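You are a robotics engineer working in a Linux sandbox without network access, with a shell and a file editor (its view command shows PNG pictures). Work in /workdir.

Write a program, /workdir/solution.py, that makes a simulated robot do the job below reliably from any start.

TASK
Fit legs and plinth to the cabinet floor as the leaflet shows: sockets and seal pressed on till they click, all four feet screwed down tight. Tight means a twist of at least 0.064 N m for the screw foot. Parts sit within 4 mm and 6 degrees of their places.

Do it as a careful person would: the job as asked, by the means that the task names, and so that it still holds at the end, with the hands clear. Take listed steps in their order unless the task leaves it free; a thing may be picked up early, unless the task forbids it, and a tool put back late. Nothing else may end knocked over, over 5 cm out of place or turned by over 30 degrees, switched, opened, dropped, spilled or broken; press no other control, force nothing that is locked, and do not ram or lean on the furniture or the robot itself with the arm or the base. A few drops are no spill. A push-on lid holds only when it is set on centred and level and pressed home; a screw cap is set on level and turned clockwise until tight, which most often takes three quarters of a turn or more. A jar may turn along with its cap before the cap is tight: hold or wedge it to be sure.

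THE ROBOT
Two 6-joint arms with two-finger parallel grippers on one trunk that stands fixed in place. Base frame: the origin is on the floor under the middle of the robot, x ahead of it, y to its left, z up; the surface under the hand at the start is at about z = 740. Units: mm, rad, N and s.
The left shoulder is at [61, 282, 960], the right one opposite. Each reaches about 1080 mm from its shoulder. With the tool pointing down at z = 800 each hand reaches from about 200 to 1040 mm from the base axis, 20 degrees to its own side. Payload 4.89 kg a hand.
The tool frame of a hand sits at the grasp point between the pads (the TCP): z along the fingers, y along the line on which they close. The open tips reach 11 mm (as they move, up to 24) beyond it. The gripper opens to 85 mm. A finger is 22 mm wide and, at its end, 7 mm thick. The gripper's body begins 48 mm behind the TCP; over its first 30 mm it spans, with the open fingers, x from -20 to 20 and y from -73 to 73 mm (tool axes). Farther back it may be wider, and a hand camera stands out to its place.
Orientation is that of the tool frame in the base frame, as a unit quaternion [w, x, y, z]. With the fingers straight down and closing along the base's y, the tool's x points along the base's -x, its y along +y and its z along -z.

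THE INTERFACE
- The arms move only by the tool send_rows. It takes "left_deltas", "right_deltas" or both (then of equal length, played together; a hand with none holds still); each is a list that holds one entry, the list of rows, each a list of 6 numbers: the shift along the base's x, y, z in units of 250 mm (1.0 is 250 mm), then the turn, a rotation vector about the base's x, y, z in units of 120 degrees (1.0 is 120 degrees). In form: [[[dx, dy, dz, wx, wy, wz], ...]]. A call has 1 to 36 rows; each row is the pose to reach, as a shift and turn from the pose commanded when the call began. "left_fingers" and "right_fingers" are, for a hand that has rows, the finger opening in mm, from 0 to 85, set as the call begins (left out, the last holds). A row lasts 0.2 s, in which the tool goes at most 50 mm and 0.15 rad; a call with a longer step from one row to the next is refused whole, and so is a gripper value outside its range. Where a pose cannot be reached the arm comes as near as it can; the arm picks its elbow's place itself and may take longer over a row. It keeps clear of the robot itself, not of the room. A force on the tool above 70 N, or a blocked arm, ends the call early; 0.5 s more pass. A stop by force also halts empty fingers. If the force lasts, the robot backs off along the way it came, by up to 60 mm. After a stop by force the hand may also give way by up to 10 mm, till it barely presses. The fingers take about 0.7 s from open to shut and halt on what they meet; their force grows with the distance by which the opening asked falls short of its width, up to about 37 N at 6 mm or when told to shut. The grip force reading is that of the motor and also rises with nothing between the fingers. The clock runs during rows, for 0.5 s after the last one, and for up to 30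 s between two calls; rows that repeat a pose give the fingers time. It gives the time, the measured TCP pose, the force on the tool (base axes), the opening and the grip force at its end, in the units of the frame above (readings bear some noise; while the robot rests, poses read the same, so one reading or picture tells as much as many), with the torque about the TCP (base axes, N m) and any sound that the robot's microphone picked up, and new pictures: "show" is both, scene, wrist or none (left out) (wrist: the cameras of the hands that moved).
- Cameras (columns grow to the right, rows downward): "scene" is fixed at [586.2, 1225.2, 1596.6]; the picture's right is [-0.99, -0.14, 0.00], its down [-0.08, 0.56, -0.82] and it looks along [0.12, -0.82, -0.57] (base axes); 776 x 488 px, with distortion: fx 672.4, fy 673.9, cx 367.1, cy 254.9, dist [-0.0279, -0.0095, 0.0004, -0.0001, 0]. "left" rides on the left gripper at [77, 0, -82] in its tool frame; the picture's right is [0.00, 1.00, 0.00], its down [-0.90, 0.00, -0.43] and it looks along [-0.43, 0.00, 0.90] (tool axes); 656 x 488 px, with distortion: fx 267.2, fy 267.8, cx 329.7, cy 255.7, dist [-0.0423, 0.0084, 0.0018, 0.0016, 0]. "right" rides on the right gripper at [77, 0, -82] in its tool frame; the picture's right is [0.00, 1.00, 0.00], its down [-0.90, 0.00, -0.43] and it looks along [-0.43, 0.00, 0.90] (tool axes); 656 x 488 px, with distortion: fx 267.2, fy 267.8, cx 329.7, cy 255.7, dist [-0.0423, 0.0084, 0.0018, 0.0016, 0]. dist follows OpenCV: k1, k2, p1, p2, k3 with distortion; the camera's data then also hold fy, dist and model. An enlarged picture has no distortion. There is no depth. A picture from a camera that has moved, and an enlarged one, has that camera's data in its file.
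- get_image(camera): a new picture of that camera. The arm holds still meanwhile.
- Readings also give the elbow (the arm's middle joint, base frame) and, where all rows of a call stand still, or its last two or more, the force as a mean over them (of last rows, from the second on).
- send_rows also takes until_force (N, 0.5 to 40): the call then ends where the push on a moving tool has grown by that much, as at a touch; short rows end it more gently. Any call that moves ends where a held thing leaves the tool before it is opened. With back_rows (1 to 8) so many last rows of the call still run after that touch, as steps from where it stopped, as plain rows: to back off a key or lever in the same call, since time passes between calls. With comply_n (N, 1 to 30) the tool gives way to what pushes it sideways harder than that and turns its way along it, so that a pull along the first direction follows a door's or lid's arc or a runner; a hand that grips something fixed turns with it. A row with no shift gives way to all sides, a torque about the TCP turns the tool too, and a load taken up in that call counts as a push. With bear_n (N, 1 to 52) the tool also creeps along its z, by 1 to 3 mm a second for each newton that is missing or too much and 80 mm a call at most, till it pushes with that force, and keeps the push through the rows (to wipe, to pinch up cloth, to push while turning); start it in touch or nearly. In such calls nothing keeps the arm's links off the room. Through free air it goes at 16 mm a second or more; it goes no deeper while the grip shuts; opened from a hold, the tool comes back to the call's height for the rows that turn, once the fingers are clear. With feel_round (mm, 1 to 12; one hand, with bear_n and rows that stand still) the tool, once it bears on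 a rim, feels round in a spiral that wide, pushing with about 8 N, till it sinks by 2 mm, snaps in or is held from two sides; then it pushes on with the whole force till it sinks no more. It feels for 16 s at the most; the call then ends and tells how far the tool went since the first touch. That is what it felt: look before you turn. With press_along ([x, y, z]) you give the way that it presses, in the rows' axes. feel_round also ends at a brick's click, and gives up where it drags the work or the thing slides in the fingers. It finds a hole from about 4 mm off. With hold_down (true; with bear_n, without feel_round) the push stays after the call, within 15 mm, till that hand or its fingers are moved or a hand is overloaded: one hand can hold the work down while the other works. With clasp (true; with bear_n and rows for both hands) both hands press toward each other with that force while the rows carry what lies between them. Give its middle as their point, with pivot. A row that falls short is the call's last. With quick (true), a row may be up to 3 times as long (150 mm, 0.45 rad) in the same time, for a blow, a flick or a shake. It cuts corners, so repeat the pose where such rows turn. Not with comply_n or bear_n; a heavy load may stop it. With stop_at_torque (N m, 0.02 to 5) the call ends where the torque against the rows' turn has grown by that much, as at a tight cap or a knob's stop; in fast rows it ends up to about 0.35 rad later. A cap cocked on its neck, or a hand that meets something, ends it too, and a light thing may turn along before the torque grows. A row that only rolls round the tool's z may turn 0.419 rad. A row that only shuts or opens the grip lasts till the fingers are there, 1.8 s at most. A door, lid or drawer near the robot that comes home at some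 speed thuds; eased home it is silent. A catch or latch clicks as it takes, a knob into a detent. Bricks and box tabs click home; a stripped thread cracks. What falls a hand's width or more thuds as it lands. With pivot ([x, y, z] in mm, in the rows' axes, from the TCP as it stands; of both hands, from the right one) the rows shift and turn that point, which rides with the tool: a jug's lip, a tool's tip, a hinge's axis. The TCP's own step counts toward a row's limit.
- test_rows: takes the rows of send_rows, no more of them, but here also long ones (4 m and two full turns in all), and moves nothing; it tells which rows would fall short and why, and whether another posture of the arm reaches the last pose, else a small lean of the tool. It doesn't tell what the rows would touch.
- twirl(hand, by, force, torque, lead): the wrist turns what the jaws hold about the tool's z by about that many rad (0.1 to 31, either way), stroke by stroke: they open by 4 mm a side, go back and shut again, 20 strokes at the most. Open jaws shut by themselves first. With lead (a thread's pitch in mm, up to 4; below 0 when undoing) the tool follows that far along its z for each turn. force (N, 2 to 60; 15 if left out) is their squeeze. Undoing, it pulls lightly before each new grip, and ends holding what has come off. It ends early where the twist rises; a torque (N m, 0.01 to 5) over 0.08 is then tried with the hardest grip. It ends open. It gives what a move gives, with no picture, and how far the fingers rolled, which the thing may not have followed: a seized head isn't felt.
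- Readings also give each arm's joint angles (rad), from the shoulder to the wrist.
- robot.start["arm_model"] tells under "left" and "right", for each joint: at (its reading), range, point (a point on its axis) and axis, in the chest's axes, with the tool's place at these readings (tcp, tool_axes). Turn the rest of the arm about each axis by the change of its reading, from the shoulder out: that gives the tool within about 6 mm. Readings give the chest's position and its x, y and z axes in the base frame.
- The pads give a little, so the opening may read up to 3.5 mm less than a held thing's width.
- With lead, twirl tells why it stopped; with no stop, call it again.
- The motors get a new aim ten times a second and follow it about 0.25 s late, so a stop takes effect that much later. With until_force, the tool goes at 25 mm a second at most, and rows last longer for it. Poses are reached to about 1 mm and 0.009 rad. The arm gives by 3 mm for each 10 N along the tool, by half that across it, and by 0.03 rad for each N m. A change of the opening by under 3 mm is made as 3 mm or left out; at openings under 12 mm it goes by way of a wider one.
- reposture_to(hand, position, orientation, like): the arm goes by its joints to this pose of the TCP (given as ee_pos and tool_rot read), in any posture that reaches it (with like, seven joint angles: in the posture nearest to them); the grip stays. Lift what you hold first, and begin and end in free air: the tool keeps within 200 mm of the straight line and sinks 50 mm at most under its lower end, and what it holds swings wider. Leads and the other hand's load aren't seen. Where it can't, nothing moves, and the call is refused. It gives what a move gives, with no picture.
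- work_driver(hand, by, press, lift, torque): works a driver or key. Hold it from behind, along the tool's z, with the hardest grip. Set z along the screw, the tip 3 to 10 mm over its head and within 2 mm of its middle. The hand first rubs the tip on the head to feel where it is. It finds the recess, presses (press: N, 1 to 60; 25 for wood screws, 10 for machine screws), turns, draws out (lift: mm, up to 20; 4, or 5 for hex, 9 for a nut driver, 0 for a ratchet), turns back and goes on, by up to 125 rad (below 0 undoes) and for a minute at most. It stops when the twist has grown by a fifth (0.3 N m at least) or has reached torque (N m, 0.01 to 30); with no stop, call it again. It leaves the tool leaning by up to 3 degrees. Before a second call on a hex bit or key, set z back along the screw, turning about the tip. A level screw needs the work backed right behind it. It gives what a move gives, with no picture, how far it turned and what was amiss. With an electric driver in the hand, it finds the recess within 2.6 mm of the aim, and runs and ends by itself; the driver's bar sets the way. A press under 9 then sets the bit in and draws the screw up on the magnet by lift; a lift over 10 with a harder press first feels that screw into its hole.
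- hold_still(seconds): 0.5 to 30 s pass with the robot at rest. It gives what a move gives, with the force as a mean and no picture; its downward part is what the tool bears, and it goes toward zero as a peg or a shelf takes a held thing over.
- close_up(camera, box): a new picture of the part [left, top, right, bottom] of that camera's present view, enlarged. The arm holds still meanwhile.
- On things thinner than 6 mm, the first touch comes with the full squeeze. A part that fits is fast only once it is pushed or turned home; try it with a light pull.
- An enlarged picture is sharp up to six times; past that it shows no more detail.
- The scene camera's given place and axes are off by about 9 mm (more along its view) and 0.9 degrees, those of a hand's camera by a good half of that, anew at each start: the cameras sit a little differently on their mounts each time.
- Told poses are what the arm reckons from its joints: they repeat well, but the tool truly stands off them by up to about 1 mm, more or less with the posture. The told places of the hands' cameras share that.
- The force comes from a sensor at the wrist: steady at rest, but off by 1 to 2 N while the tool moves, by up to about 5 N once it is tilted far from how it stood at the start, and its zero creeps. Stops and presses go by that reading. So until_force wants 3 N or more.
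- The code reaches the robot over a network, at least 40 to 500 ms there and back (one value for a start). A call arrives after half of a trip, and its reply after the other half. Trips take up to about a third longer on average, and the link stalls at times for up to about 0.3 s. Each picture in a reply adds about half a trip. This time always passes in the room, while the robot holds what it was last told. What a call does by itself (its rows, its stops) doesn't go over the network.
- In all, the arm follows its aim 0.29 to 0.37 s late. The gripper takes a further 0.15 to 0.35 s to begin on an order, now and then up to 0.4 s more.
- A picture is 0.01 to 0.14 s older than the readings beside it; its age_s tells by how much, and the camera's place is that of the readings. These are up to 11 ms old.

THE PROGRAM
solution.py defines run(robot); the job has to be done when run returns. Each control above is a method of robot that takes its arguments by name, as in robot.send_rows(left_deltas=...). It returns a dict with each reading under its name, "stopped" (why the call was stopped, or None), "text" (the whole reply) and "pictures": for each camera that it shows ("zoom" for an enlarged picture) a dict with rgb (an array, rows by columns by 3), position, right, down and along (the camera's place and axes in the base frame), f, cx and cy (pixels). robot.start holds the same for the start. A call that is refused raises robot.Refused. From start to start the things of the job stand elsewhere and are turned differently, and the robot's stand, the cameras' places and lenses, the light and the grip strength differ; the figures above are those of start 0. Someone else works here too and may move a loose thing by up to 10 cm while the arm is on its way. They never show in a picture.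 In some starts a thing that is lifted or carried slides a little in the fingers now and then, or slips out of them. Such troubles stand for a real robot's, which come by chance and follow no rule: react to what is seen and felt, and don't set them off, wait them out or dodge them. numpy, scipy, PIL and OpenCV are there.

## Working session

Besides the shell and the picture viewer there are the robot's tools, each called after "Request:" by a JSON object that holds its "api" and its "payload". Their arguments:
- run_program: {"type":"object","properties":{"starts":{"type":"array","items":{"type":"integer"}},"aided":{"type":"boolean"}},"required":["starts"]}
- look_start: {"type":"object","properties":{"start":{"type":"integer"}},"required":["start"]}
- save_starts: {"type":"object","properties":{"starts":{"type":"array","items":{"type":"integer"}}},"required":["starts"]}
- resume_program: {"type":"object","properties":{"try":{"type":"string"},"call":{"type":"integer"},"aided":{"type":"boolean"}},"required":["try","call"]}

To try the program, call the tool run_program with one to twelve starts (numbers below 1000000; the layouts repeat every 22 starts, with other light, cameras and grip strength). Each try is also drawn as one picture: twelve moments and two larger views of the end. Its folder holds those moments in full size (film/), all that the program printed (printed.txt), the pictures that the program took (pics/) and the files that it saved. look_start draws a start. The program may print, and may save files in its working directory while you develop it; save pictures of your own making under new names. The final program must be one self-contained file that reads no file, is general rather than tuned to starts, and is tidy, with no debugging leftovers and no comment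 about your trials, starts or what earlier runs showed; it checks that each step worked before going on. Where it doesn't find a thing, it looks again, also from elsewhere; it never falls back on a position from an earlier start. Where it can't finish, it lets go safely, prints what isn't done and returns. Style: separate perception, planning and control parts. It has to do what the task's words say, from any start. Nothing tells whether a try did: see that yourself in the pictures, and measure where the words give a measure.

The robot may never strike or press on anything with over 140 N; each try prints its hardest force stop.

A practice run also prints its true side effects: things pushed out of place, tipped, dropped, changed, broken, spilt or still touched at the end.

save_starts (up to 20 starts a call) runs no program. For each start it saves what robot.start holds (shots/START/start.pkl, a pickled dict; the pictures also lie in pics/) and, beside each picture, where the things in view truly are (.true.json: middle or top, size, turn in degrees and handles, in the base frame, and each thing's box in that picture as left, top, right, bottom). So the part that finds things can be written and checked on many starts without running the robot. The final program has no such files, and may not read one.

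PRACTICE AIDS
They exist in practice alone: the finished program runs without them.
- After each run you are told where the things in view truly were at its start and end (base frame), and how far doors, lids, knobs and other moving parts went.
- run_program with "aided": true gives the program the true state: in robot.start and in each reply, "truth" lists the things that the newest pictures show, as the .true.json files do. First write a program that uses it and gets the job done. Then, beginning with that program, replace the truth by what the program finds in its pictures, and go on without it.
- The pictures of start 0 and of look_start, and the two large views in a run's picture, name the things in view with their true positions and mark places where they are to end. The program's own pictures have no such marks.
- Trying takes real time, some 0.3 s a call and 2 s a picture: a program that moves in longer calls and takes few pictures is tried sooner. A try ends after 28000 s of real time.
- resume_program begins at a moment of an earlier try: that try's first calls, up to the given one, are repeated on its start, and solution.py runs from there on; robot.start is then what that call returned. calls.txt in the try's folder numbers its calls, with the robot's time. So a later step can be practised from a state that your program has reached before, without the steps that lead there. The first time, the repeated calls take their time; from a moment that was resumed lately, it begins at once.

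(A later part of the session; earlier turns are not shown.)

```bash
cd /workdir && cat src/e_job.py
```

```text
# ======================================================================================
# The job
# ======================================================================================

# Views of the floor that calibrate a camera: bearing (toward the other arm), slant, distance.
CALIBRATION_VIEWS = [(-30, 25, 330), (0, 45, 400), (0, 10, 300), (50, 30, 340), (100, 30, 340)]
# Views of an arm's own side of the kit: a point in the floor's frame, then as above.
SURVEY_VIEWS = [((30, 320), 90, 35, 400), ((30, 320), 45, 35, 400), ((30, 320), 0, 40, 420),
                ((-60, 320), 0, 5, 340), ((150, 200), 0, 28, 340), ((150, 420), 0, 22, 340),
                ((30, 320), -60, 35, 400)]
# Views around the place where a thing was lost.
SEARCH_VIEWS = [(-70, 35, 360), (-25, 40, 380), (0, 8, 330), (30, 40, 380), (80, 35, 360)]
# Views in which a long part shows with both of its ends.
LONG_VIEWS = [(-65, 35, 330), (0, 15, 330), (65, 35, 330)]
# The view from straight above in which the clips' pins show between the feet and the plinth.
PIN_VIEW = (-150, 0, 230)

SNAPS = ("snap", "click")
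# By how many mm and degrees a part may be off its place, and beyond what it is shifted there.
TOLERANCE = dict.fromkeys(SEATS, (4, 6))
PLAY = {CLIP: (2.2, 3.6), BOARD: (2.2, 2.4), SEAL: (2.6, 3.6)}
FOOT_PITCH = 3.0    # mm for each turn
FOOT_TORQUE = 0.25  # N m; well over what counts as tight, as the wrist's sensor is not exact


class Surveyor:
    """Moves the cameras about, and keeps the scene true to what they show."""

    def __init__(self, robot):
        self.robot = robot
        self.arms = [Arm(robot, side) for side in ("left", "right")]
        self.scene = None
        self.doubts = []    # places near which things have got lost
        self.stale = False  # whether the whole scene is in doubt
        self.rounds = itertools.cycle((0, 17, -17))

    def other(self, arm):
        return self.arms[1 - self.arms.index(arm)]

    def nearest(self, point):
        return min(self.arms, key=lambda arm: norm(point - arm.kinematics.base))

    def obstacles(self, arm, but=None):
        return self.scene.obstacles(but) + self.other(arm).solids()

    def fly(self, arm, goal):
        """Take an empty hand to a pose, if it can be done high over all that may have moved."""
        path = arm.way_to(goal, self.obstacles(arm) + self.scene.headroom())
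        if path:
            arm.follow(path)
        else:
            arm.travel(goal, self.obstacles(arm))

    def park(self, arm):
        place = shift(420, 580 * arm.kinematics.sign, 1020) @ FINGERS_DOWN
        if norm(arm.pose[:3, 3] - place[:3, 3]) > 20:
            self.fly(arm, place)

    def take_turn(self, arm):
        self.park(self.other(arm))

    def look_at(self, arm, target, bearing, slant, distance):
        """Pictures of a point from the given side, or from as near to that as the arm gets."""
        way = target - arm.kinematics.base
        wanted = np.array([-arm.kinematics.sign * bearing, slant, distance])
        easy = np.array([np.degrees(np.arctan2(way[1], way[0])), 55, 450])
        for share in (0, 0.15, 0.3, 0.5, 0.75):
            tool = vantage(arm.mount, target, *(wanted + share * (easy - wanted)))
            path = arm.way_to(tool, self.obstacles(arm) + self.scene.headroom(), 18)
            if path:
                arm.follow(path)
                arm.open(WIDE_OPEN)
                return [arm.look()]
        return []

    def look_round(self, arm, target, sights):
        self.take_turn(arm)
        return [view for sight in sights for view in self.look_at(arm, target, *sight)]

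    def locate_floor(self):
        """The floor's rough pose, from the first pictures or from more with the hands turned."""
        pictures = self.robot.start["pictures"]
        views = [arm.view(pictures[arm.side]) for arm in self.arms]
        for bearing in (30, 60, 0, None):
            floor = find_floor(views, 740 - BENCH_Z)
            if floor is not None:
                return floor
            for arm in self.arms if bearing is not None else ():
                aside = turn("z", -arm.kinematics.sign * bearing) @ turn("y", -15) @ FINGERS_DOWN
                arm.travel(shift(*arm.pose[:3, 3] + 20 * UP) @ aside, self.other(arm).solids())
                views.append(arm.look())
        raise Trouble("the cabinet floor is not in sight")

    def calibrate(self, arm):
        """Find how the arm's camera sits, and the floor with it; returns the pictures taken."""
        floor, views = self.scene.floor, []
        for spin_by in (0, 20, -20):
            for bearing, slant, distance in CALIBRATION_VIEWS:
                views += self.look_at(arm, floor.centre, bearing + spin_by, slant, distance)
            result = calibrate(views, floor.pose)
            if result:
                arm.correction, floor.pose = result
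                log("calibrated", arm.side, len(views), arm.correction[:3, 3].round(2), floor.pose[:3, 3].round(2))  # DEV
                for view in views:
                    view.correct(arm.correction)
                return views
        raise Trouble("the holes of the cabinet floor cannot be made out")

    def survey(self):
        """Look over the whole kit with both hands, each time from somewhat other sides."""
        views, spin_by = [], next(self.rounds)
        first = self.scene is None
        if first:
            self.scene = Scene(self.locate_floor())
        for arm in self.arms[::-1]:
            self.take_turn(arm)
            if first:
                views += self.calibrate(arm)
            for (x, y), bearing, *sight in SURVEY_VIEWS:
                target = apply(self.scene.floor.pose, np.array([[x, y * arm.kinematics.sign, 0]]))
                views += self.look_at(arm, target[0], bearing + spin_by, *sight)
        self.scene.follow_floor(views)
        self.scene.discover(views)
        self.stale = False

    def search(self, place):
        """Look all round a place where a thing has got lost."""
        place = np.r_[place[:2], self.scene.floor.pose[2, 3]]
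        self.scene.discover(self.look_round(self.nearest(place), place, SEARCH_VIEWS))

    def lose(self, thing):
        if thing in self.scene.things and not thing.fast:
            self.scene.forget(thing)
            self.doubts.append(thing.centre)

    def find_lost(self):
        """Look for what has got lost, and everywhere if the next part is still not known."""
        doubted = bool(self.doubts)
        while self.doubts:
            place = self.doubts.pop()
            if self.scene.missing() and not self.stale:
                log("  search", place.round(), [s.name for s in self.scene.missing()])  # DEV
                self.search(place)
        lacking = any(not self.scene.loose(shape) for shape, _ in self.scene.vacant()[:1])
        if self.stale or lacking or doubted and self.scene.missing():
            log("  survey", [s.name for s in self.scene.missing()])  # DEV
            self.survey()

    def watch(self, arm):
        """Make sure that the loose things in sight are still where they were."""
        gone = self.scene.gone([thing for thing in self.scene.loose() if not thing.fast],
                               [arm.look()])
        for thing in gone:
            self.lose(thing)
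        if gone:
            raise Trouble(f"a {gone[0].shape.name} has moved")

    def inspect(self, arm, thing, slack, guesses=()):
        """Measure a thing anew from close by."""
        views = [arm.zoom(thing.skin)]
        fit = self.scene.refit(thing, views, slack, guesses)
        log(f"  inspect q {fit.quality:.2f}/{fit.samples}", diff(thing.shape, thing.pose, fit.pose))  # DEV
        snap("look", views[0], thing.shape, fit.pose)  # DEV
        if fit.quality < 0.33:
            self.lose(thing)
            raise Trouble(f"the {thing.shape.name} is not where it was thought to be")
        thing.pose = fit.pose

    def examine(self, arm, thing):
        """Measure a long part from several sides, as its ends do not show from close by."""
        views = self.look_round(arm, thing.centre, LONG_VIEWS)
        fit = best_fit(thing.shape, [thing.pose], views, self.scene.obstacles(thing).grown(-1))
        log(f"  examine q {fit.quality:.2f}/{fit.samples}", diff(thing.shape, thing.pose, fit.pose))  # DEV
        if fit.quality < 0.36 or np.any(np.greater(thing.shape.differs(fit.pose, thing.pose), 10)):
            self.lose(thing)
            raise Trouble(f"the {thing.shape.name} is not where it was thought to be")
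        thing.pose = thing.shape.twin_near(fit.pose, thing.pose)

    def gauge(self, arm):
        """Measure the front of the floor in the frame of an arm, and how the clips are turned."""
        front = apply(self.scene.floor.pose, np.array([[85, 0, 45]]))[0]
        seen = self.scene.gauge(self.look_round(arm, front, LONG_VIEWS))
        arm = self.nearest(front)
        if seen and self.look_round(arm, front, [PIN_VIEW]):
            seen = all(self.scene.gauge_clip(clip, arm.zoom(clip.skin))
                       for clip in self.scene.fitted(CLIP))
        if not seen:
            self.stale = True
            raise Trouble("the fitted parts are not where they were thought to be")

    def check_grasp(self, transfer):
        """See how a thing truly sits in the hand; returns how far it has slid in the fingers."""
        arm, thing, shape = transfer.arm, transfer.thing, transfer.thing.shape
        thing.pose = arm.pose @ inv(transfer.grasp)
        pads = (arm.pose @ (0, 0, finger_reach(transfer.width) - 10, 1))[:3]
        drops = range(0, 40 if shape in (TUBE, BOARD) else 20, 8)
        slack = (0.6, 0.008) if shape.long else (1, 1, 1, 0.03, 0.03, 0.3 if shape.round else 0.03)

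        def slide(pose):
            return norm(apply(pose @ inv(thing.pose), pads[None]) - pads)

        guesses = [shift(z=-drop) @ thing.pose for drop in drops[1:]]
        guesses += [thing.pose @ turn("z", roll) for roll in (-30, -15, 15, 30) if shape is TUBE]
        views = [arm.zoom(thing.skin)]
        fit = self.scene.refit(thing, views, slack, guesses)
        if fit.quality < 0.62 or slide(fit.pose) > 8:
            guesses = [nudge(thing.pose, np.r_[-drop * UP, swing * arm.pose[:3, 1]], pads)
                       for drop in drops for swing in np.radians(range(-28, 29, 7))]
            log(f"  first q {fit.quality:.2f}/{fit.samples}", diff(thing.shape, thing.pose, fit.pose, arm.pose))  # DEV
            fit = self.scene.refit(thing, [arm.look()], (3, 0.1), guesses + [fit.pose])
            log(f"  slid? q {fit.quality:.2f}/{fit.samples}", diff(thing.shape, thing.pose, fit.pose, arm.pose))  # DEV
            views = [arm.zoom(apply(fit.pose, shape.skin))]
            fit = self.scene.refit(thing, views, slack, [fit.pose])
        log(f"  in hand q {fit.quality:.2f}/{fit.samples}", diff(thing.shape, thing.pose, fit.pose, arm.pose))  # DEV
        snap("hand", views[0], thing.shape, fit.pose)  # DEV
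        if fit.quality < 0.33:
            return np.inf if fit.samples > 50 else 0.0
        slid = slide(fit.pose)
        thing.pose, transfer.grasp = fit.pose, inv(fit.pose) @ arm.pose
        arm.load = Load(transfer.width, shape, transfer.grasp)
        return slid

    def measure_host(self, arm, host, marks):
        """Where the marks of a host truly are, if they can be made out."""
        views = [arm.zoom(host.skin if host.shape is BOARD else marks)]
        slack = np.r_[2, 2, 0.7, np.array([0.5, 0.5, 2]) / host.shape.radius]
        fit = self.scene.refit(host, views, slack)
        log(f"  host q {fit.quality:.2f}/{fit.samples}", diff(host.shape, host.pose, fit.pose))  # DEV
        snap("host", views[0], host.shape, fit.pose)  # DEV
        if fit.quality > 0.35 and fit.samples > 10:
            return apply(fit.pose @ inv(host.pose), marks)
        if fit.quality < 0.2 and fit.samples > 15:
            self.stale = True
            raise Trouble(f"the {host.shape.name} is not where it was thought to be")
        return None

    def locate_seat(self, transfer):
        """Carry a part near its seat, and find where it is to be let go."""
        arm, thing, end = transfer.arm, transfer.thing, transfer.end
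        host, marks = self.scene.marks(thing.shape, end.seat)
        obstacles, visited = self.obstacles(arm, thing), []
        for tool in itertools.islice(plan_lookouts(arm, transfer, marks, obstacles), 40):
            fresh = all(norm(tool[:3, 3] - place) > 35 for place in visited)
            path = fresh and len(visited) < 3 and arm.way_to(tool, obstacles)
            if path:
                arm.follow(path)
                visited.append(tool[:3, 3])
                if self.check_grasp(transfer) == np.inf:
                    raise Trouble(f"the {thing.shape.name} has swung round in the fingers")
                if thing.shape is BOARD:
                    break
                moved = self.measure_host(arm, host, marks)
                if moved is not None:
                    return follow_marks(end.pose, marks, moved)
        if not visited:
            raise Trouble(f"there is no free way to the seat of the {thing.shape.name}")
        return end.pose


class Fitter(Surveyor):
    """Fits the parts with both arms, one at a time."""

    def __init__(self, robot):
        super().__init__(robot)
        self.carried = None  # the transfer whose thing is in a hand

    def reach(self, arm, tool, opening):
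        """Bring an empty hand over a pose, look that nothing has moved, and come down to it."""
        self.take_turn(arm)
        over = above(arm.kinematics, tool, Load(max(opening, arm.gap)), self.scene.headroom())
        self.fly(arm, over)
        arm.open(opening)
        self.watch(arm)
        if norm(over[:3, 3] - tool[:3, 3]) > 1:
            arm.travel(tool, self.obstacles(arm), wary=True)

    def back_out(self, arm, opening, by=APPROACH):
        arm.open(opening)
        arm.grope(arm.pose @ shift(z=-by), 8)

    def take_hold(self, transfer):
        arm, thing = transfer.arm, transfer.thing
        self.reach(arm, thing.pose @ transfer.grasp @ shift(z=-APPROACH), transfer.openings[0])
        self.inspect(arm, thing, (0.7, 0.015))
        tool = thing.pose @ transfer.grasp
        arm.move(tool @ shift(z=-APPROACH))
        arm.grope(tool, 6)
        log("  at grasp", (arm.pose[:3, 3] - tool[:3, 3]).round(1))  # DEV
        if norm(arm.pose[:3, 3] - tool[:3, 3]) > 3 or not arm.grip(transfer.width):
            log("  gap", arm.gap)  # DEV
            self.scene.spurned.append(tool)
            self.lose(thing)
            self.back_out(arm, transfer.openings[0])
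            raise Trouble(f"the hand did not get hold of the {thing.shape.name}")

    def pick(self, transfer):
        arm, thing = transfer.arm, transfer.thing
        self.take_hold(transfer)
        self.carried, transfer.grasp, thing.jammed = transfer, inv(thing.pose) @ arm.pose, False
        arm.load = Load(transfer.width, thing.shape, transfer.grasp)
        lifted = arm.grope(shift(z=transfer.lift) @ arm.pose, 14)
        log("  lifted", arm.gap, arm.force)  # DEV
        if not lifted or self.check_grasp(transfer) > 9:
            self.abandon(transfer)
            raise Trouble(f"the {thing.shape.name} did not come up with the hand")

    def let_go(self, transfer, rests=()):
        """Open the hand, draw it back and see where the thing has come to rest."""
        arm, thing = transfer.arm, transfer.thing
        thing.pose = rests[0] if rests else arm.pose @ inv(transfer.grasp)
        self.carried = None
        self.back_out(arm, transfer.openings[1])
        if not thing.fast:
            self.inspect(arm, thing, (2, 0.05), rests[1:])

    def abandon(self, transfer):
        """Lower what may be left in a hand till it touches, let go, and have it searched for."""
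        arm, thing, self.carried = transfer.arm, transfer.thing, None
        with contextlib.suppress(Trouble):
            if arm.width:
                arm.grope(shift(z=-250) @ arm.pose, 4)
        thing.pose = arm.pose @ inv(transfer.grasp)
        self.lose(thing)
        self.back_out(arm, transfer.width + 10)

    def set_down(self, transfer):
        arm, over = transfer.arm, shift(z=LIFT) @ transfer.end.pose
        arm.travel(over @ transfer.grasp, self.obstacles(arm, transfer.thing))
        self.check_grasp(transfer)
        arm.move(over @ transfer.grasp)
        if arm.grope(shift(z=6 - LIFT) @ arm.pose, 5):
            arm.grope(shift(z=-14) @ arm.pose, 3, 1.5)
        self.let_go(transfer)

    def push_in(self, transfer, goal):
        """Lower a held part to the goal, feeling for the way; tell whether it has gone in."""
        arm, thing = transfer.arm, transfer.thing
        joint, tool = JOINTS[thing.shape], goal @ transfer.grasp

        def height():
            return arm.pose[2, 3] - tool[2, 3]

        def wiggle():
            angles = np.radians(joint.wiggle) * np.sin(np.linspace(0, 4 * np.pi, 25))
            arm.press(8, [nudge(arm.pose, np.r_[0, 0, 0, angle * UP], goal[:3, 3])
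                          for angle in angles])

        def feel():
            arm.press(min(joint.push, 15), feel_round=3)

        def press():
            for force in np.linspace(16, joint.push, 5):
                if not done():
                    arm.press(force, [arm.pose] * 6)
                    log(f"    {force:.0f} N h {height():.1f}", (arm.force - zero).round(1))  # DEV

        def done():
            thing.fast = joint.snaps and arm.heard(*SNAPS)
            return thing.fast or height() < joint.home

        arm.move(shift(z=transfer.end.rise - 8) @ tool)
        zero = arm.weigh()
        arm.sounds.clear()
        arm.grope(shift(z=-2) @ tool, 4, 3.0)
        log(f"  touch h {height():.1f}", (arm.pose[:3, 3] - tool[:3, 3])[:2].round(1), (arm.force - zero).round(1))  # DEV
        for step in (press, feel, press, wiggle, press) if joint.snaps else (feel, wiggle, feel):
            if done():
                break
            step()
            log(f"  {step.__name__} h {height():.1f}", (arm.pose[:3, 3] - tool[:3, 3])[:2].round(1), (arm.force - zero).round(1))  # DEV
            arm.unload(zero)
            log(f"  unloaded h {height():.1f}", (arm.pose[:3, 3] - tool[:3, 3])[:2].round(1), (arm.force - zero).round(1))  # DEV
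        return done() or joint.snaps and height() < joint.entry - 3

    def insert(self, transfer):
        arm, thing, end = transfer.arm, transfer.thing, transfer.end
        joint = JOINTS[thing.shape]
        for _ in range(3):
            goal = self.locate_seat(transfer)
            stops = np.array([goal, shift(z=end.rise - 8) @ goal]) @ transfer.grasp
            if (arm.kinematics.solve(stops)[1].min() < -1
                    or Load(transfer.width).clearance(stops[0], self.obstacles(arm, thing)) < -2):
                raise Trouble(f"the {thing.shape.name} has slid too far in the fingers")
            arm.move(shift(z=end.rise) @ goal @ transfer.grasp)
            if self.push_in(transfer, goal):
                seat = shift(z=self.scene.seat(thing.shape, end.seat)[2, 3] - goal[2, 3]) @ goal
                rises = (0, 4, 8, 12) if joint.snaps else (0,) if thing.shape is CLIP else ()
                return self.let_go(transfer, [shift(z=rise) @ seat for rise in rises])
            arm.grope(shift(z=stops[1, 2, 3] + 8 - arm.pose[2, 3]) @ arm.pose, 12)
        raise Trouble(f"the {thing.shape.name} does not go in")

    def come_from_above(self, thing, point, pad, opening):
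        """Bring a hand close over a point of a thing; returns the arm and its pose at the point."""
        plan = plan_from_above(self.arms, apply(thing.pose, point[None])[0], pad, opening,
                               self.scene.obstacles(thing))
        if not plan:
            raise Trouble(f"no hand reaches the top of the {thing.shape.name}")
        arm, tool = plan
        log("  from above", arm.side, f"{180 - lean(tool):.0f}")  # DEV
        place = apply(thing.pose, point[None])[0]
        self.reach(arm, raised(arm.kinematics, tool, tool[2, 3] + 45), opening)
        self.inspect(arm, thing, (1.5, 0.015))
        tool = shift(*apply(thing.pose, point[None])[0] - place) @ tool
        arm.move(shift(z=20) @ tool)
        return arm, tool

    def press_home(self, thing):
        """Press a part that has not snapped in yet, with the finger tips on its top."""
        opening = 26 if thing.shape is SOCKET else 0
        top = thing.shape.skin[:, 2].max()
        for along in (0,) if thing.shape is SOCKET else (0, -100, 100, 0):
            arm, tool = self.come_from_above(
                thing, np.array([along, 0, top]),
                lambda slant: (9 * (slant > 2), 0, finger_reach(opening)), opening)
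            zero = arm.weigh()
            arm.sounds.clear()
            arm.grope(shift(z=-10) @ tool, 4, 3.0)
            log(f"  tips touch {arm.pose[2, 3] - tool[2, 3]:.1f}", (arm.force - zero).round(1))  # DEV
            arm.press(52, [arm.pose] * 16)
            log(f"  tips press {arm.pose[2, 3] - tool[2, 3]:.1f}", (arm.force - zero).round(1))  # DEV
            arm.unload(zero)
            thing.fast = arm.heard(*SNAPS)
            self.back_out(arm, opening)
            if thing.fast:
                return
            self.inspect(arm, thing, (2, 0.03))
        thing.jammed = True
        raise Trouble(f"the {thing.shape.name} does not snap in")

    def screw(self, foot, seat):
        """Turn a foot down its thread until it is tight."""
        arm, tool = self.come_from_above(foot, 29 * UP, lambda _: (0, 0, finger_reach(54) - 14), 72)
        left = self.scene.rise_over_seat(foot, seat)
        arm.grope(tool, 6)
        tight, turns = False, 0.0
        arm.sounds.clear()
        for _ in range(8):
            arm.call("twirl", hand=arm.side, by=6.3, force=25, torque=FOOT_TORQUE, lead=FOOT_PITCH)
            rolled = abs(arm.reply.get("fingers rolled", 6.3))
            tight = "twist" in (arm.reply["stopped"] or "") and rolled < 0.5
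            turns += rolled / (2 * np.pi)
            log("  twirl", f"{rolled:.2f}", (arm.pose[:3, 3] - tool[:3, 3]).round(1), arm.force, arm.reply["clock"], [k for k in arm.reply if "left" not in k and "right" not in k] if turns < 1.1 else "")  # DEV
            sunk = shift(z=-min(FOOT_PITCH * turns, left))
            arm.move(sunk @ tool)
            if tight:
                break
        foot.pose = sunk @ foot.pose
        arm.open(72)
        arm.grope(shift(z=20) @ arm.pose, 8)
        arm.move(raised(arm.kinematics, arm.pose, arm.pose[2, 3] + 25))
        self.inspect(arm, foot, (2, 0.03))
        if not tight or self.scene.rise_over_seat(foot, seat) > 3:
            raise Trouble("the screw foot does not come tight")
        foot.fast = True

    def adjust(self, transfer):
        """Shift a fitted part a little, without lifting it."""
        arm, thing = transfer.arm, transfer.thing
        move = transfer.end.pose @ inv(thing.pose)
        log(f"  adjust {thing.shape.name} {arm.side} tilt {180 - lean(transfer.grasp):.0f}", diff(thing.shape, thing.pose, transfer.end.pose))  # DEV
        self.take_hold(transfer)
        with contextlib.suppress(Trouble):
            arm.move(move @ arm.pose)
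        log("  moved", arm.force)  # DEV
        thing.pose = move @ thing.pose
        self.back_out(arm, transfer.openings[1])

    def true_up(self, arm):
        """The clips and the plinth have play; measure them, and shift what stands off its place."""
        self.gauge(arm)
        for _ in range(3):
            transfers = (plan_adjustment(self.arms, self.scene, thing)
                         for thing in self.scene.astray(PLAY))
            transfer = next(filter(None, transfers), None)
            if not transfer:
                break
            self.adjust(transfer)
            self.gauge(arm)

    def prepare(self, transfer):
        """A long part would hide its seat and its own ends; both are measured beforehand."""
        shape, end = transfer.thing.shape, transfer.end
        if end.seat is not None:
            on_seat = inv(self.scene.seat(shape, end.seat)) @ end.pose
            self.true_up(transfer.arm)
            end.pose = self.scene.seat(shape, end.seat) @ on_seat
        self.examine(transfer.arm, transfer.thing)

    def on_seat(self, shape, seat):
        """The loose part that sits on a seat, if there is one; it may not be fast yet."""
        joint = JOINTS[shape]
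        most = joint.entry + 3 if joint.snaps else 14 if shape is FOOT else 5
        return next((thing for thing in self.scene.loose(shape) if thing.fast
                     or not thing.jammed and self.scene.rise_over_seat(thing, seat) < most), None)

    def advance(self, shape, seat):
        """Take the next step toward filling a seat."""
        if not self.scene.loose(shape):
            raise Trouble(f"no {shape.name} is to be found")
        thing = self.on_seat(shape, seat)
        if thing:
            if shape is FOOT:
                self.screw(thing, seat)
            elif JOINTS[shape].snaps and not thing.fast:
                self.press_home(thing)
            log("  off seat", diff(shape, self.scene.seat(shape, seat), thing.pose))  # DEV
            thing.pose, thing.seat = self.scene.seat(shape, seat), seat
            return
        transfer = plan_transfer(self.arms, self.scene, shape, seat)
        if not transfer:
            for thing in self.scene.loose(shape):
                self.lose(thing)
            raise Trouble(f"no way is found to bring a {shape.name} to its place")
        log(f"{shape.name} {seat} [{CLOCK[0]:.0f} s]: {transfer.arm.side} from", transfer.thing.centre.round(), f"tilt {180 - lean(transfer.grasp):.0f} cost {transfer.cost:.1f}", "rest" if transfer.end.seat is None else "")  # DEV
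        if transfer.thing.shape.long:
            self.prepare(transfer)
        self.pick(transfer)
        if transfer.end.seat is None:
            self.set_down(transfer)
        else:
            self.insert(transfer)

    def empty_hands(self):
        """After a mishap: set down what is still held, or note where it has slipped out."""
        transfer = self.carried
        for attempt in range(3):
            if not self.carried or not transfer.arm.width:
                break
            arm = transfer.arm
            with contextlib.suppress(Trouble):
                arm.grope(raised(arm.kinematics, arm.pose, arm.pose[2, 3] + 30), 10)
                self.check_grasp(transfer)
                obstacles = self.obstacles(arm, transfer.thing)
                rests = (rest for rest in plan_rests(self.scene, transfer)[attempt:]
                         if arm.way_to(shift(z=LIFT) @ rest.tools[0], obstacles))
                for rest in itertools.islice(rests, 1):
                    transfer.end, transfer.openings = rest, (None, rest.crowding(0)[1])
                    self.set_down(transfer)
        if self.carried:
            self.abandon(transfer)

    def work(self):
        """Fill the seats in their order, and put up with a number of mishaps at each."""
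        self.survey()
        self.stale = bool(self.scene.missing())
        steps = collections.Counter()
        while steps[len(self.scene.vacant())] < 16:
            try:
                self.find_lost()
                if not self.scene.vacant():
                    return self.true_up(self.nearest(self.scene.floor.centre))
                self.advance(*self.scene.vacant()[0])
            except Trouble as trouble:
                print(f"Mishap: {trouble}.")
                log("TROUBLE", trouble, CLOCK[0])  # DEV
                steps[len(self.scene.vacant())] += 1
                self.empty_hands()
            steps[len(self.scene.vacant())] += 1
        raise Trouble("the same step has failed again and again")

    def withdraw(self):
        for arm in self.arms if self.scene else ():
            try:
                self.park(arm)
            except Trouble as trouble:
                print("While withdrawing:", trouble)


def shortcomings(scene):
    if not scene:
        return ["no part is fitted"]
    return ([f"{shape.name} {seat + 1} is not fitted" for shape, seat in scene.vacant()]
            + [f"{thing.shape.name} {thing.seat + 1} is off its place"
               for thing in scene.astray(TOLERANCE)])


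def run(robot):
    fitter = Fitter(robot)
    try:
        fitter.work()
    except Trouble as trouble:
        print(f"Stopped: {trouble}.")
    fitter.withdraw()
    left = shortcomings(fitter.scene)
    print(f"Not done: {', '.join(left)}." if left else "All parts are fitted.")
```

```bash
cd /workdir && cat src/c_planning.py
```

```text
# ======================================================================================
# Planning
# ======================================================================================

class Load:
    """What moves with a hand: the hand itself and maybe a thing that it holds."""

    def __init__(self, gap, shape=None, grasp=None):
        self.points = hand_skin(round(gap))
        if shape:
            self.points = np.r_[self.points, apply(inv(grasp), shape.skin)]
        self.middle = (self.points.min(0) + self.points.max(0)) / 2
        self.radius = norm(self.points - self.middle, axis=1).max()

    def gaps(self, pose, obstacles):
        """How far it stays from each obstacle; from those far off, at least that far."""
        gaps = obstacles.distances(apply(pose, self.middle[None]))[:, 0] - self.radius
        near = gaps < 25
        gaps[near] = obstacles.only(near).distances(apply(pose, self.points)).min(1)
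        return gaps

    def clearance(self, pose, obstacles):
        return self.gaps(pose, obstacles).min()


def arm_gaps(kinematics, joints, obstacles):
    centres, radii = kinematics.balls(joints)
    return (obstacles.distances(centres) - radii).min(1)


def vantage(mount, target, bearing, slant, distance):
    """The tool pose from which its camera sees a target above the fingers.

    The camera looks toward the bearing, slanted from straight down by that many degrees.
    """
    tool = turn("z", bearing) @ turn("y", 17 - slant) @ FINGERS_DOWN
    sight = (turn("z", bearing) @ turn("y", -slant))[:3, :3] @ -UP
    tool[:3, 3] = target - distance * sight - tool[:3, :3] @ mount[:3, 3]
    return tool


def joint_line(kinematics, a, b):
    """Joint angles along a straight move of the joints, a quarter of a fast row apart."""
    shares = np.linspace(0, 1, 13)
    poses = [kinematics.chain(a + share * (b - a))[0] for share in shares]
    steps = [max(norm(q[:3, 3] - p[:3, 3]) / 10.5, norm(turn_between(p, q)) / 0.034, 1e-6)
             for p, q in zip(poses, poses[1:])]
    done = np.r_[0, np.cumsum(steps)]
    return a + np.outer(np.interp(spaced(0, done[-1], 1), done, shares), b - a)


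def raised(kinematics, pose, height):
    """The pose lifted to a height, and drawn in as far as the arm's reach needs."""
    inward = (kinematics.base - pose[:3, 3]) * (1, 1, 0)
    for back in range(0, 200, 10):
        lifted = shift(*(back * inward / norm(inward) + (height - pose[2, 3]) * UP)) @ pose
        if kinematics.solve(lifted)[1] > 2:
            return lifted
    return pose


def plan_path(kinematics, start, goal, load, obstacles, berth=0.5):
    """Tool poses, one to a row, from the present joint angles to a goal, each with its clearance.

    The path is as low as the obstacles allow, and its rows are shorter where it is tight. It
    dwells at its corners, as the arm lags behind and would cut them.
    """
    def gaps(joints):
        pose = kinematics.chain(joints)[0]
        return pose, np.minimum(load.gaps(pose, obstacles),
                                arm_gaps(kinematics, joints, obstacles) + 10)

    end, room = kinematics.solve(goal)
    if room < 0 or gaps(end)[1].min() < berth:
        return None
    ends = gaps(start), gaps(end)

    def leg(a, b, margin):
        steps, rows, i = joint_line(kinematics, a, b), [], 0
        while True:
            pose, free = gaps(steps[i])
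            needs = [gap - 2 + margin / 100 * norm(pose[:3, 3] - at[:3, 3]) for at, gap in ends]
            if (free < np.minimum(margin, np.minimum(*needs))).any():
                return None
            rows.append((pose, free.min()))
            if i == len(steps) - 1:
                return rows + rows[-1:] * (len(steps) > 2)
            i = min(i + int(np.clip(free.min() / 5, 1, 4)), len(steps) - 1)

    first = ends[0][0]
    top = max(first[2, 3], goal[2, 3])
    routes = [(-1, [])] + [(rise, [raised(kinematics, pose, top + rise) for pose in (first, goal)])
                           for rise in (0, 30, 60, 100, 150, 210, 280)]
    offers = itertools.product(((26, 0), (16, 45), (8, 125), (2, 330)), routes)
    for (margin, _), (_, vias) in sorted(offers, key=lambda offer: offer[0][1] + offer[1][0]):
        corners = [start, *(kinematics.solve(via)[0] for via in vias), end]
        legs = list(itertools.takewhile(
            bool, (leg(a, b, margin) for a, b in zip(corners, corners[1:]))))
        if len(legs) == len(corners) - 1:
            return sum(legs, [])[1:-1] + [(goal, ends[1][1].min())]
    return None


def above(kinematics, tool, load, room):
    """A pose over the given one in which a load is clear of the room's top."""
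    height = apply(room.frames[0], room.halves * UP)[0, 2] + 18
    rise = max(height - apply(tool, load.points)[:, 2].min(), 0)
    return raised(kinematics, tool, tool[2, 3] + rise)


APPROACH = 55.0  # how far a hand comes in along its fingers, and goes away
LIFT = 45.0      # how far a thing is lifted straight up
REGRASP = 5.0    # the cost of setting a thing down and taking it anew

# Where the fingers may pinch: a frame, the directions about its z in which they may close, the
# width there, how far the tips may go beyond its origin (best first), and a cost. The costly
# sites serve to right a part that has fallen over.
ALL_ROUND, ALONG_X, ALONG_Y = range(0, 360, 15), (90, 270), (0, 180)
GRIP_SITES = {
    SOCKET: [(shift(z=18), ALL_ROUND, 44, (11, 6), 0), (shift(z=22), ALL_ROUND, 44, (6,), 0.5),
             (shift(z=2.5), ALONG_Y, 50, (12, 6), 2), (shift(z=2.5), ALONG_X, 66, (12, 6), 2)],
    TUBE: [(shift(z=64), ALL_ROUND, 32, (18, 12, 7), 0), (shift(z=84), ALL_ROUND, 32, (12,), 1.5),
           (shift(z=36), ALL_ROUND, 32, (10,), 1.5), (shift(z=25), ALL_ROUND, 32, (7,), 3.5),
           (shift(z=7), ALONG_X + ALONG_Y, 22, (7,), 3.5)],
    CLIP: [(shift(z=7), ALL_ROUND, 42, (5.3, 2.4), 0), (shift(37, 0, 4), ALONG_Y, 13, (6, 2.4), 9)],
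    FOOT: [(shift(z=29), ALL_ROUND, 54, (14, 7), 0), (shift(z=12), ALL_ROUND, 40, (9,), 1),
           (shift(z=8), ALL_ROUND, 40, (7,), 4)],
    BOARD: [(shift(x, 0, 95), ALONG_Y, 16, (18,), (x / 30) ** 2) for x in range(-80, 81, 20)]
    + [(shift(x, 26, 42.5), ALONG_X, 27, (10, 7), 25) for x in (-100, 100)],
    SEAL: [(shift(x, 0, 7), ALONG_Y, 23, (9, 5.3, 2.4), (x / 50) ** 2)
           for x in range(-140, 141, 20)]
    + [(shift(x, y, 7) @ turn("x", 90), ALONG_Y, 14, (6,), 15)
       for x in (-60, 0, 60) for y in (-7, 7)],
}
TILTS = [0, 180] + [side * tilt for side in (-1, 1)
                    for tilt in (*range(10, 61, 10), *range(75, 180, 15))]


@dataclass
class Grasps:
    """The ways to hold a shape: tool poses in its frame, the widths gripped and their costs."""
    poses: np.ndarray
    widths: np.ndarray
    costs: np.ndarray


@functools.lru_cache(maxsize=None)
def grasps_of(shape):
    found = []
    for site, directions, width, depths, cost in GRIP_SITES[shape]:
        hand, skin = hand_solids(width + 3), np.r_[hand_skin(width + 3), hand_skin(width + 18)]
        for tilt, (rank, depth) in itertools.product(TILTS, enumerate(depths)):
            # A shallow grip of a slanted hand takes the thing near the pads' leading corners.
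            aside = 6 * np.sign(round(np.sin(np.radians(2 * tilt)), 2)) * (depth < 6.5)
            slanted = (turn("y", tilt) @ FINGERS_DOWN
                       @ shift(aside, 0, depth - finger_reach(width)))
            for direction in directions:
                pose = site @ turn("z", direction) @ slanted
                if (shape.solids.distance(apply(pose, skin)).min() > 1
                        and hand.distance(apply(inv(pose), shape.skin)).min() > 1):
                    blinding = ramp(shape.solids.distance(apply(pose, LENS[None]))[0], 42, 18)
                    found.append((pose, width, cost + 0.5 * rank + 6 * blinding))
    return Grasps(*map(np.array, zip(*found)))


class Station:
    """A pose of a thing, with what it costs each arm to hold it there by each of its grasps."""

    def __init__(self, arms, shape, pose, obstacles, rise=LIFT, extra=0.0, seat=None, grasps=None):
        self.arms, self.pose, self.rise, self.seat = arms, pose, rise, seat
        self.obstacles, self.near = obstacles, obstacles.near(shape.centre(pose), 330)
        self.grasps = grasps or grasps_of(shape)
        self.tools = pose @ self.grasps.poses
        self.costs = np.full((len(arms), len(self.tools)), np.inf)
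        down = self.tools[:, 2, 2] < 0.1
        tools = self.tools[down]
        stops = np.array([tools, shift(z=rise) @ tools, tools @ shift(z=-APPROACH)])
        for costs, arm in zip(self.costs, arms):
            joints, room = arm.kinematics.solve(stops)
            costs[down] = (np.where(room.min(0) > 1, 2 * ramp(room.min(0), 16, 1), np.inf)
                           + ((180 - lean(tools)) / 60) ** 2 + (joints[0, :, 5] / 3) ** 2)
        self.costs += extra
        self.crowding = functools.lru_cache(maxsize=None)(self.crowding)

    def crowding(self, grasp):
        """What it costs that the hand comes near other things, and how wide it may open."""
        tool, width = self.tools[grasp], self.grasps.widths[grasp]

        def gaps(poses, opening):
            least = np.full(len(self.near.halves), np.inf)
            for pose in poses:
                if least.min() > 1:
                    points = apply(pose, hand_skin(opening))
                    least = np.minimum(least, self.near.distances(points).min(1))
            return least

        shares = np.array([0, 0.3, 0.65, 1])
        shut = gaps((shift(z=rise) @ tool for rise in self.rise * shares), width)
        for opening, cost in ((width + 18, 0), (width + 8, 2)) if shut.min() > 1 else ():
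            wide = gaps((tool @ shift(z=-back) for back in APPROACH * shares), opening)
            if wide.min() > 1:
                return cost + ramp(np.minimum(shut, wide), 7, 1).sum(), opening
        self.costs[:, grasp] = np.inf
        return np.inf, None

    def surcharge(self, number, grasp):
        """The costs of an arm's grasp that take long to work out."""
        cost, _ = self.crowding(grasp)
        if cost < np.inf:
            kinematics = self.arms[number].kinematics
            joints, _ = kinematics.solve(self.tools[grasp])
            if arm_gaps(kinematics, joints, self.obstacles).min() < 4:
                cost = self.costs[number, grasp] = np.inf
        return cost


@dataclass
class Transfer:
    """One arm takes a thing by one grasp and brings it to a station."""
    thing: Thing
    arm: object
    grasp: np.ndarray
    width: float
    openings: tuple  # of the fingers, before they take the thing and as they let it go
    lift: float
    end: Station
    cost: float


def transfer_bounds(start, ends):
    return np.array([end.costs for end in ends]) + start.costs + start.grasps.costs


def best_transfer(thing, start, ends, limit=np.inf):
    """The cheapest transfer from a station to any of the others, if one is under the limit."""
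    bounds, best, patience = transfer_bounds(start, ends), None, 80
    for index in np.argsort(bounds, axis=None):
        which, number, grasp = np.unravel_index(index, bounds.shape)
        cost, patience = bounds[which, number, grasp], patience - (best is not None)
        if cost >= limit or not patience:
            break
        cost += start.surcharge(number, grasp)
        if cost < limit:
            cost += ends[which].surcharge(number, grasp)
        if cost < limit:
            limit = cost
            best = Transfer(thing, start.arms[number], start.grasps.poses[grasp],
                            start.grasps.widths[grasp],
                            (start.crowding(grasp)[1], ends[which].crowding(grasp)[1]),
                            start.rise, ends[which], cost)
    return best


def start_station(arms, scene, thing):
    """The station where a thing lies; it is lifted until it is free of what it sits in or on."""
    obstacles = scene.obstacles(thing)
    free = (rise for rise in (LIFT, 70, 95)
            if obstacles.distance(thing.skin + (rise - 10) * UP).min() > -2)
    tools = thing.pose @ grasps_of(thing.shape).poses
    extra = sum(8 * ramp(norm(tools[:, :3, 3] - tool[:3, 3], axis=1), 40, 15)
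                * ramp(np.abs(tools[:, :3, 1] @ tool[:3, 1]), 0.6, 0.9) for tool in scene.spurned)
    return Station(arms, thing.shape, thing.pose, obstacles, next(free, LIFT), extra)


def seat_stations(arms, scene, shape, seat, obstacles):
    """The stations at which a part may be let go on a seat."""
    joint, grasps = JOINTS[shape], grasps_of(shape)
    extra = ((180 - lean(grasps.poses)) / joint.slant) ** 2
    if shape is SEAL:
        extra += (grasps.poses[:, 0, 3] / 38) ** 2
    if shape is TUBE:
        eye = (grasps.poses @ arms[0].mount)[:, :3, 3]
        extra += 8 * ramp(np.hypot(eye[:, 0], eye[:, 1]) / np.abs(eye[:, 2] - 24), 0.55, 0.3)
    return [Station(arms, shape, scene.seat(shape, seat) @ twin @ release, obstacles,
                    joint.entry - release[2, 3] + 15, extra + cost, seat)
            for twin in shape.twins() for release, cost in joint.releases]


def resting_turns(thing):
    """The ways in which a thing can be set down, each with the height from which it settles.

    One that has fallen over may also be laid on its side, or be let go leaning toward upright.
    """
    if lean(thing.pose) < 45:
        return [(np.eye(4), 0)]
    up = thing.pose[2, :3]
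    rolls = [turn("z", roll - np.degrees(np.arctan2(up[1], up[0]))) for roll in range(0, 360, 90)]
    others = {
        SOCKET: [(turn("x", 97 * way), 0) for way in (-1, 1)]
        + [(turn("y", 45 * way), 10) for way in (-1, 1)],
        TUBE: [(turn("y", -90) @ roll, 0) for roll in rolls],
        CLIP: [(turn(axis, angle * way), 10)
               for axis, angle in (("x", 55), ("y", 50), ("y", 66)) for way in (-1, 1)],
        FOOT: [(turn("y", -74) @ roll, 0) for roll in rolls],
        SEAL: [(turn("x", angle * way), height)
               for angle, height in ((40, 10), (95, 45)) for way in (-1, 1)]}
    return [(np.eye(4), 0)] + others.get(thing.shape, [])


def resting_places(scene, thing, on_floor=True):
    """Poses, with their costs, in which a thing is set down: left, right and on the floor."""
    shape, obstacles = thing.shape, scene.obstacles(thing)
    spots = grid(np.arange(-90, 121, 10.0), np.arange(-540, 541, 10.0), [0.0])
    side = np.abs(spots[:, 1])
    spots[:, 2] = np.select([side < 150, side < 445], [0, TRAY_Z], BENCH_Z)
    spots = spots[(np.abs(side - 150) > 50) & (np.abs(side - 445) > 50)]
    places = apply(scene.floor.pose, spots)
    merit = (sum(obstacles.distance(places + UP * height) for height in (40, 80, 120))
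             - 0.05 * np.abs(spots[:, 0] + 50) - 0.02 * np.abs(spots[:, 1]))
    corners = np.concatenate(list(shape.solids.corners()))
    for zone in [spots[:, 1] > 150, spots[:, 1] < -150] + [spots[:, 2] == 0] * on_floor:
        place = places[zone][merit[zone].argmax()]
        near = obstacles.near(place, shape.radius + 40)
        for (rest, height), yaw in itertools.product(resting_turns(thing), range(0, 360, 30)):
            pose = turn("z", heading(scene.floor.pose) + yaw) @ rest @ shift(*-shape.middle)
            pose = shift(*place - UP * apply(pose, corners)[:, 2].min()) @ pose
            skin = apply(pose, shape.skin)
            under = skin * (1, 1, 0) + UP * (place[2] - 1)
            if near.distance(skin + 10 * UP).min() > 9 and np.mean(near.distance(under) < 0) > 0.85:
                yield shift(z=height) @ pose, 2 * height


def rest_stations(arms, scene, thing, on_floor=True, grasps=None):
    obstacles = scene.obstacles(thing)
    return [Station(arms, thing.shape, pose, obstacles, extra=cost, grasps=grasps)
            for pose, cost in resting_places(scene, thing, on_floor)]


def in_the_way(scene, shape, seat):
    """The loose things that lie on a seat or close beside it."""
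    part = shape.solids.moved(scene.seat(shape, seat))
    return [thing for thing in scene.loose()
            if part.distance(thing.skin).min() < 20 and thing.centre[2] > scene.floor.pose[2, 3]]


def plan_clearing(arms, scene, thing):
    """A transfer that takes a thing out of the way."""
    rests = rest_stations(arms, scene, thing, on_floor=False)
    return rests and best_transfer(thing, start_station(arms, scene, thing), rests)


def plan_adjustment(arms, scene, thing):
    """A transfer that shifts a fitted part to its place, or most of the way, without lifting it."""
    start, *ends = (Station(arms, thing.shape, blend(thing.pose, scene.place(thing), share),
                            scene.obstacles(thing), 0, 20 * (1 - share))
                    for share in (0, 1, 0.8, 0.6))
    return best_transfer(thing, start, ends)


def plan_rests(scene, transfer):
    """Stations at which a hand can set down what it holds, best first."""
    held = Grasps(transfer.grasp[None], np.array([transfer.width]), np.zeros(1))
    rests = rest_stations([transfer.arm], scene, transfer.thing, grasps=held)
    offers = [(rest.costs[0, 0] + rest.surcharge(0, 0), rest) for rest in rests
              if rest.costs[0, 0] < np.inf]
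    return [rest for cost, rest in sorted(offers, key=lambda offer: offer[0]) if cost < np.inf]


def plan_transfer(arms, scene, shape, seat):
    """The next transfer toward a seat, for whichever loose part gets there most easily.

    It ends on the seat, or at a resting place from where a better grasp can be had.
    """
    blocking = in_the_way(scene, shape, seat)
    for thing in blocking:
        if thing.shape is not shape or len(blocking) > 1:
            return plan_clearing(arms, scene, thing)
    things = blocking or scene.loose(shape)
    ends = seat_stations(arms, scene, shape, seat, scene.obstacles(*blocking))
    starts = [start_station(arms, scene, thing) for thing in things]
    best, limit = None, np.inf
    for thing, start in zip(things, starts):
        best = best_transfer(thing, start, ends, limit) or best
        limit = best.cost if best else limit
    for thing, start in zip(things, starts):
        if limit < REGRASP + 5:
            break
        rests = rest_stations(arms, scene, thing)
        detours = [30 + lean(rest.pose) / 5 if lean(rest.pose) < lean(thing.pose) - 30 else np.inf
                   for rest in rests]
        bounds = [transfer_bounds(start, [rest]).min() + REGRASP
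                  + min(transfer_bounds(rest, ends).min(), detour)
                  for rest, detour in zip(rests, detours)]
        for k in np.argsort(bounds)[:40 if best else None]:
            first = bounds[k] < limit and best_transfer(thing, start, [rests[k]], limit - REGRASP)
            if first:
                second = best_transfer(thing, rests[k], ends, limit - REGRASP - first.cost)
                first.cost += REGRASP + (second.cost if second else detours[k])
                if first.cost < limit:
                    best, limit = first, first.cost
    return best


def plan_lookouts(arm, transfer, marks, obstacles):
    """Poses near the seat from which the camera sees the marks past what is held, best first."""
    shape, end = transfer.thing.shape, transfer.end
    hover = shift(z=end.rise) @ end.pose @ transfer.grasp
    hiders = (finger_solids(transfer.width + 4) + PALM
              + shape.solids.grown(3).moved(inv(transfer.grasp)))
    fixed = obstacles.near(marks.mean(0), 250).grown(-1.5)
    offers = []
    for offset in grid(np.arange(-80, 81, 20), np.arange(-80, 81, 20), (0, 20, 45)):
        tool = shift(*offset) @ hover
        if arm.kinematics.solve(tool)[1] > 2:
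            view = arm.sight(tool)
            seen = (view.frames(*view.project(marks), 20)
                    & ~(hiders.moved(tool) + fixed).hide(marks, view.eye))
            offers.append((seen.mean() - norm(offset) / 400, tool))
    least = min(arm.load.clearance(hover, obstacles) - 1, 9)
    for _, tool in sorted(offers, key=lambda offer: -offer[0]):
        down = (arm.load.clearance(shift(z=rise) @ tool, obstacles) for rise in range(20, 81, 12))
        over = (arm.load.clearance(blend(tool, hover, k / 4), obstacles) for k in range(4))
        if all(gap > 11 for gap in down) and all(gap > least for gap in over):
            yield tool


def plan_from_above(arms, point, pad, opening, obstacles):
    """The arm and the most upright tool pose that bring a point of the tool onto a given point.

    pad(slant) is that point in the tool's frame.
    """
    for slant in (*range(12), *range(15, 46, 5)):
        offers = []
        for arm in arms:
            way = point - arm.kinematics.base
            tool = (shift(*point) @ spin([0, 0, np.arctan2(way[1], way[0])]) @ turn("y", -slant)
                    @ FINGERS_DOWN @ shift(*-np.array(pad(slant))))
            room = arm.kinematics.solve(np.array([tool, shift(z=20) @ tool]))[1].min()
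            if room > 1.5 and Load(opening).clearance(tool, obstacles) > 1:
                offers.append((room, arm, tool))
        if offers:
            return max(offers, key=lambda offer: offer[0])[1:]
    return None


def follow_marks(pose, marks, moved):
    """The pose shifted and turned on the level, as the marks have moved."""
    a, b = marks - marks.mean(0), moved - moved.mean(0)
    yaw = np.arctan2(np.cross(a, b)[:, 2].sum(), (a * b)[:, :2].sum())
    return nudge(pose, np.r_[(moved - marks).mean(0)[:2], 0, 0, 0, yaw], marks.mean(0))
```

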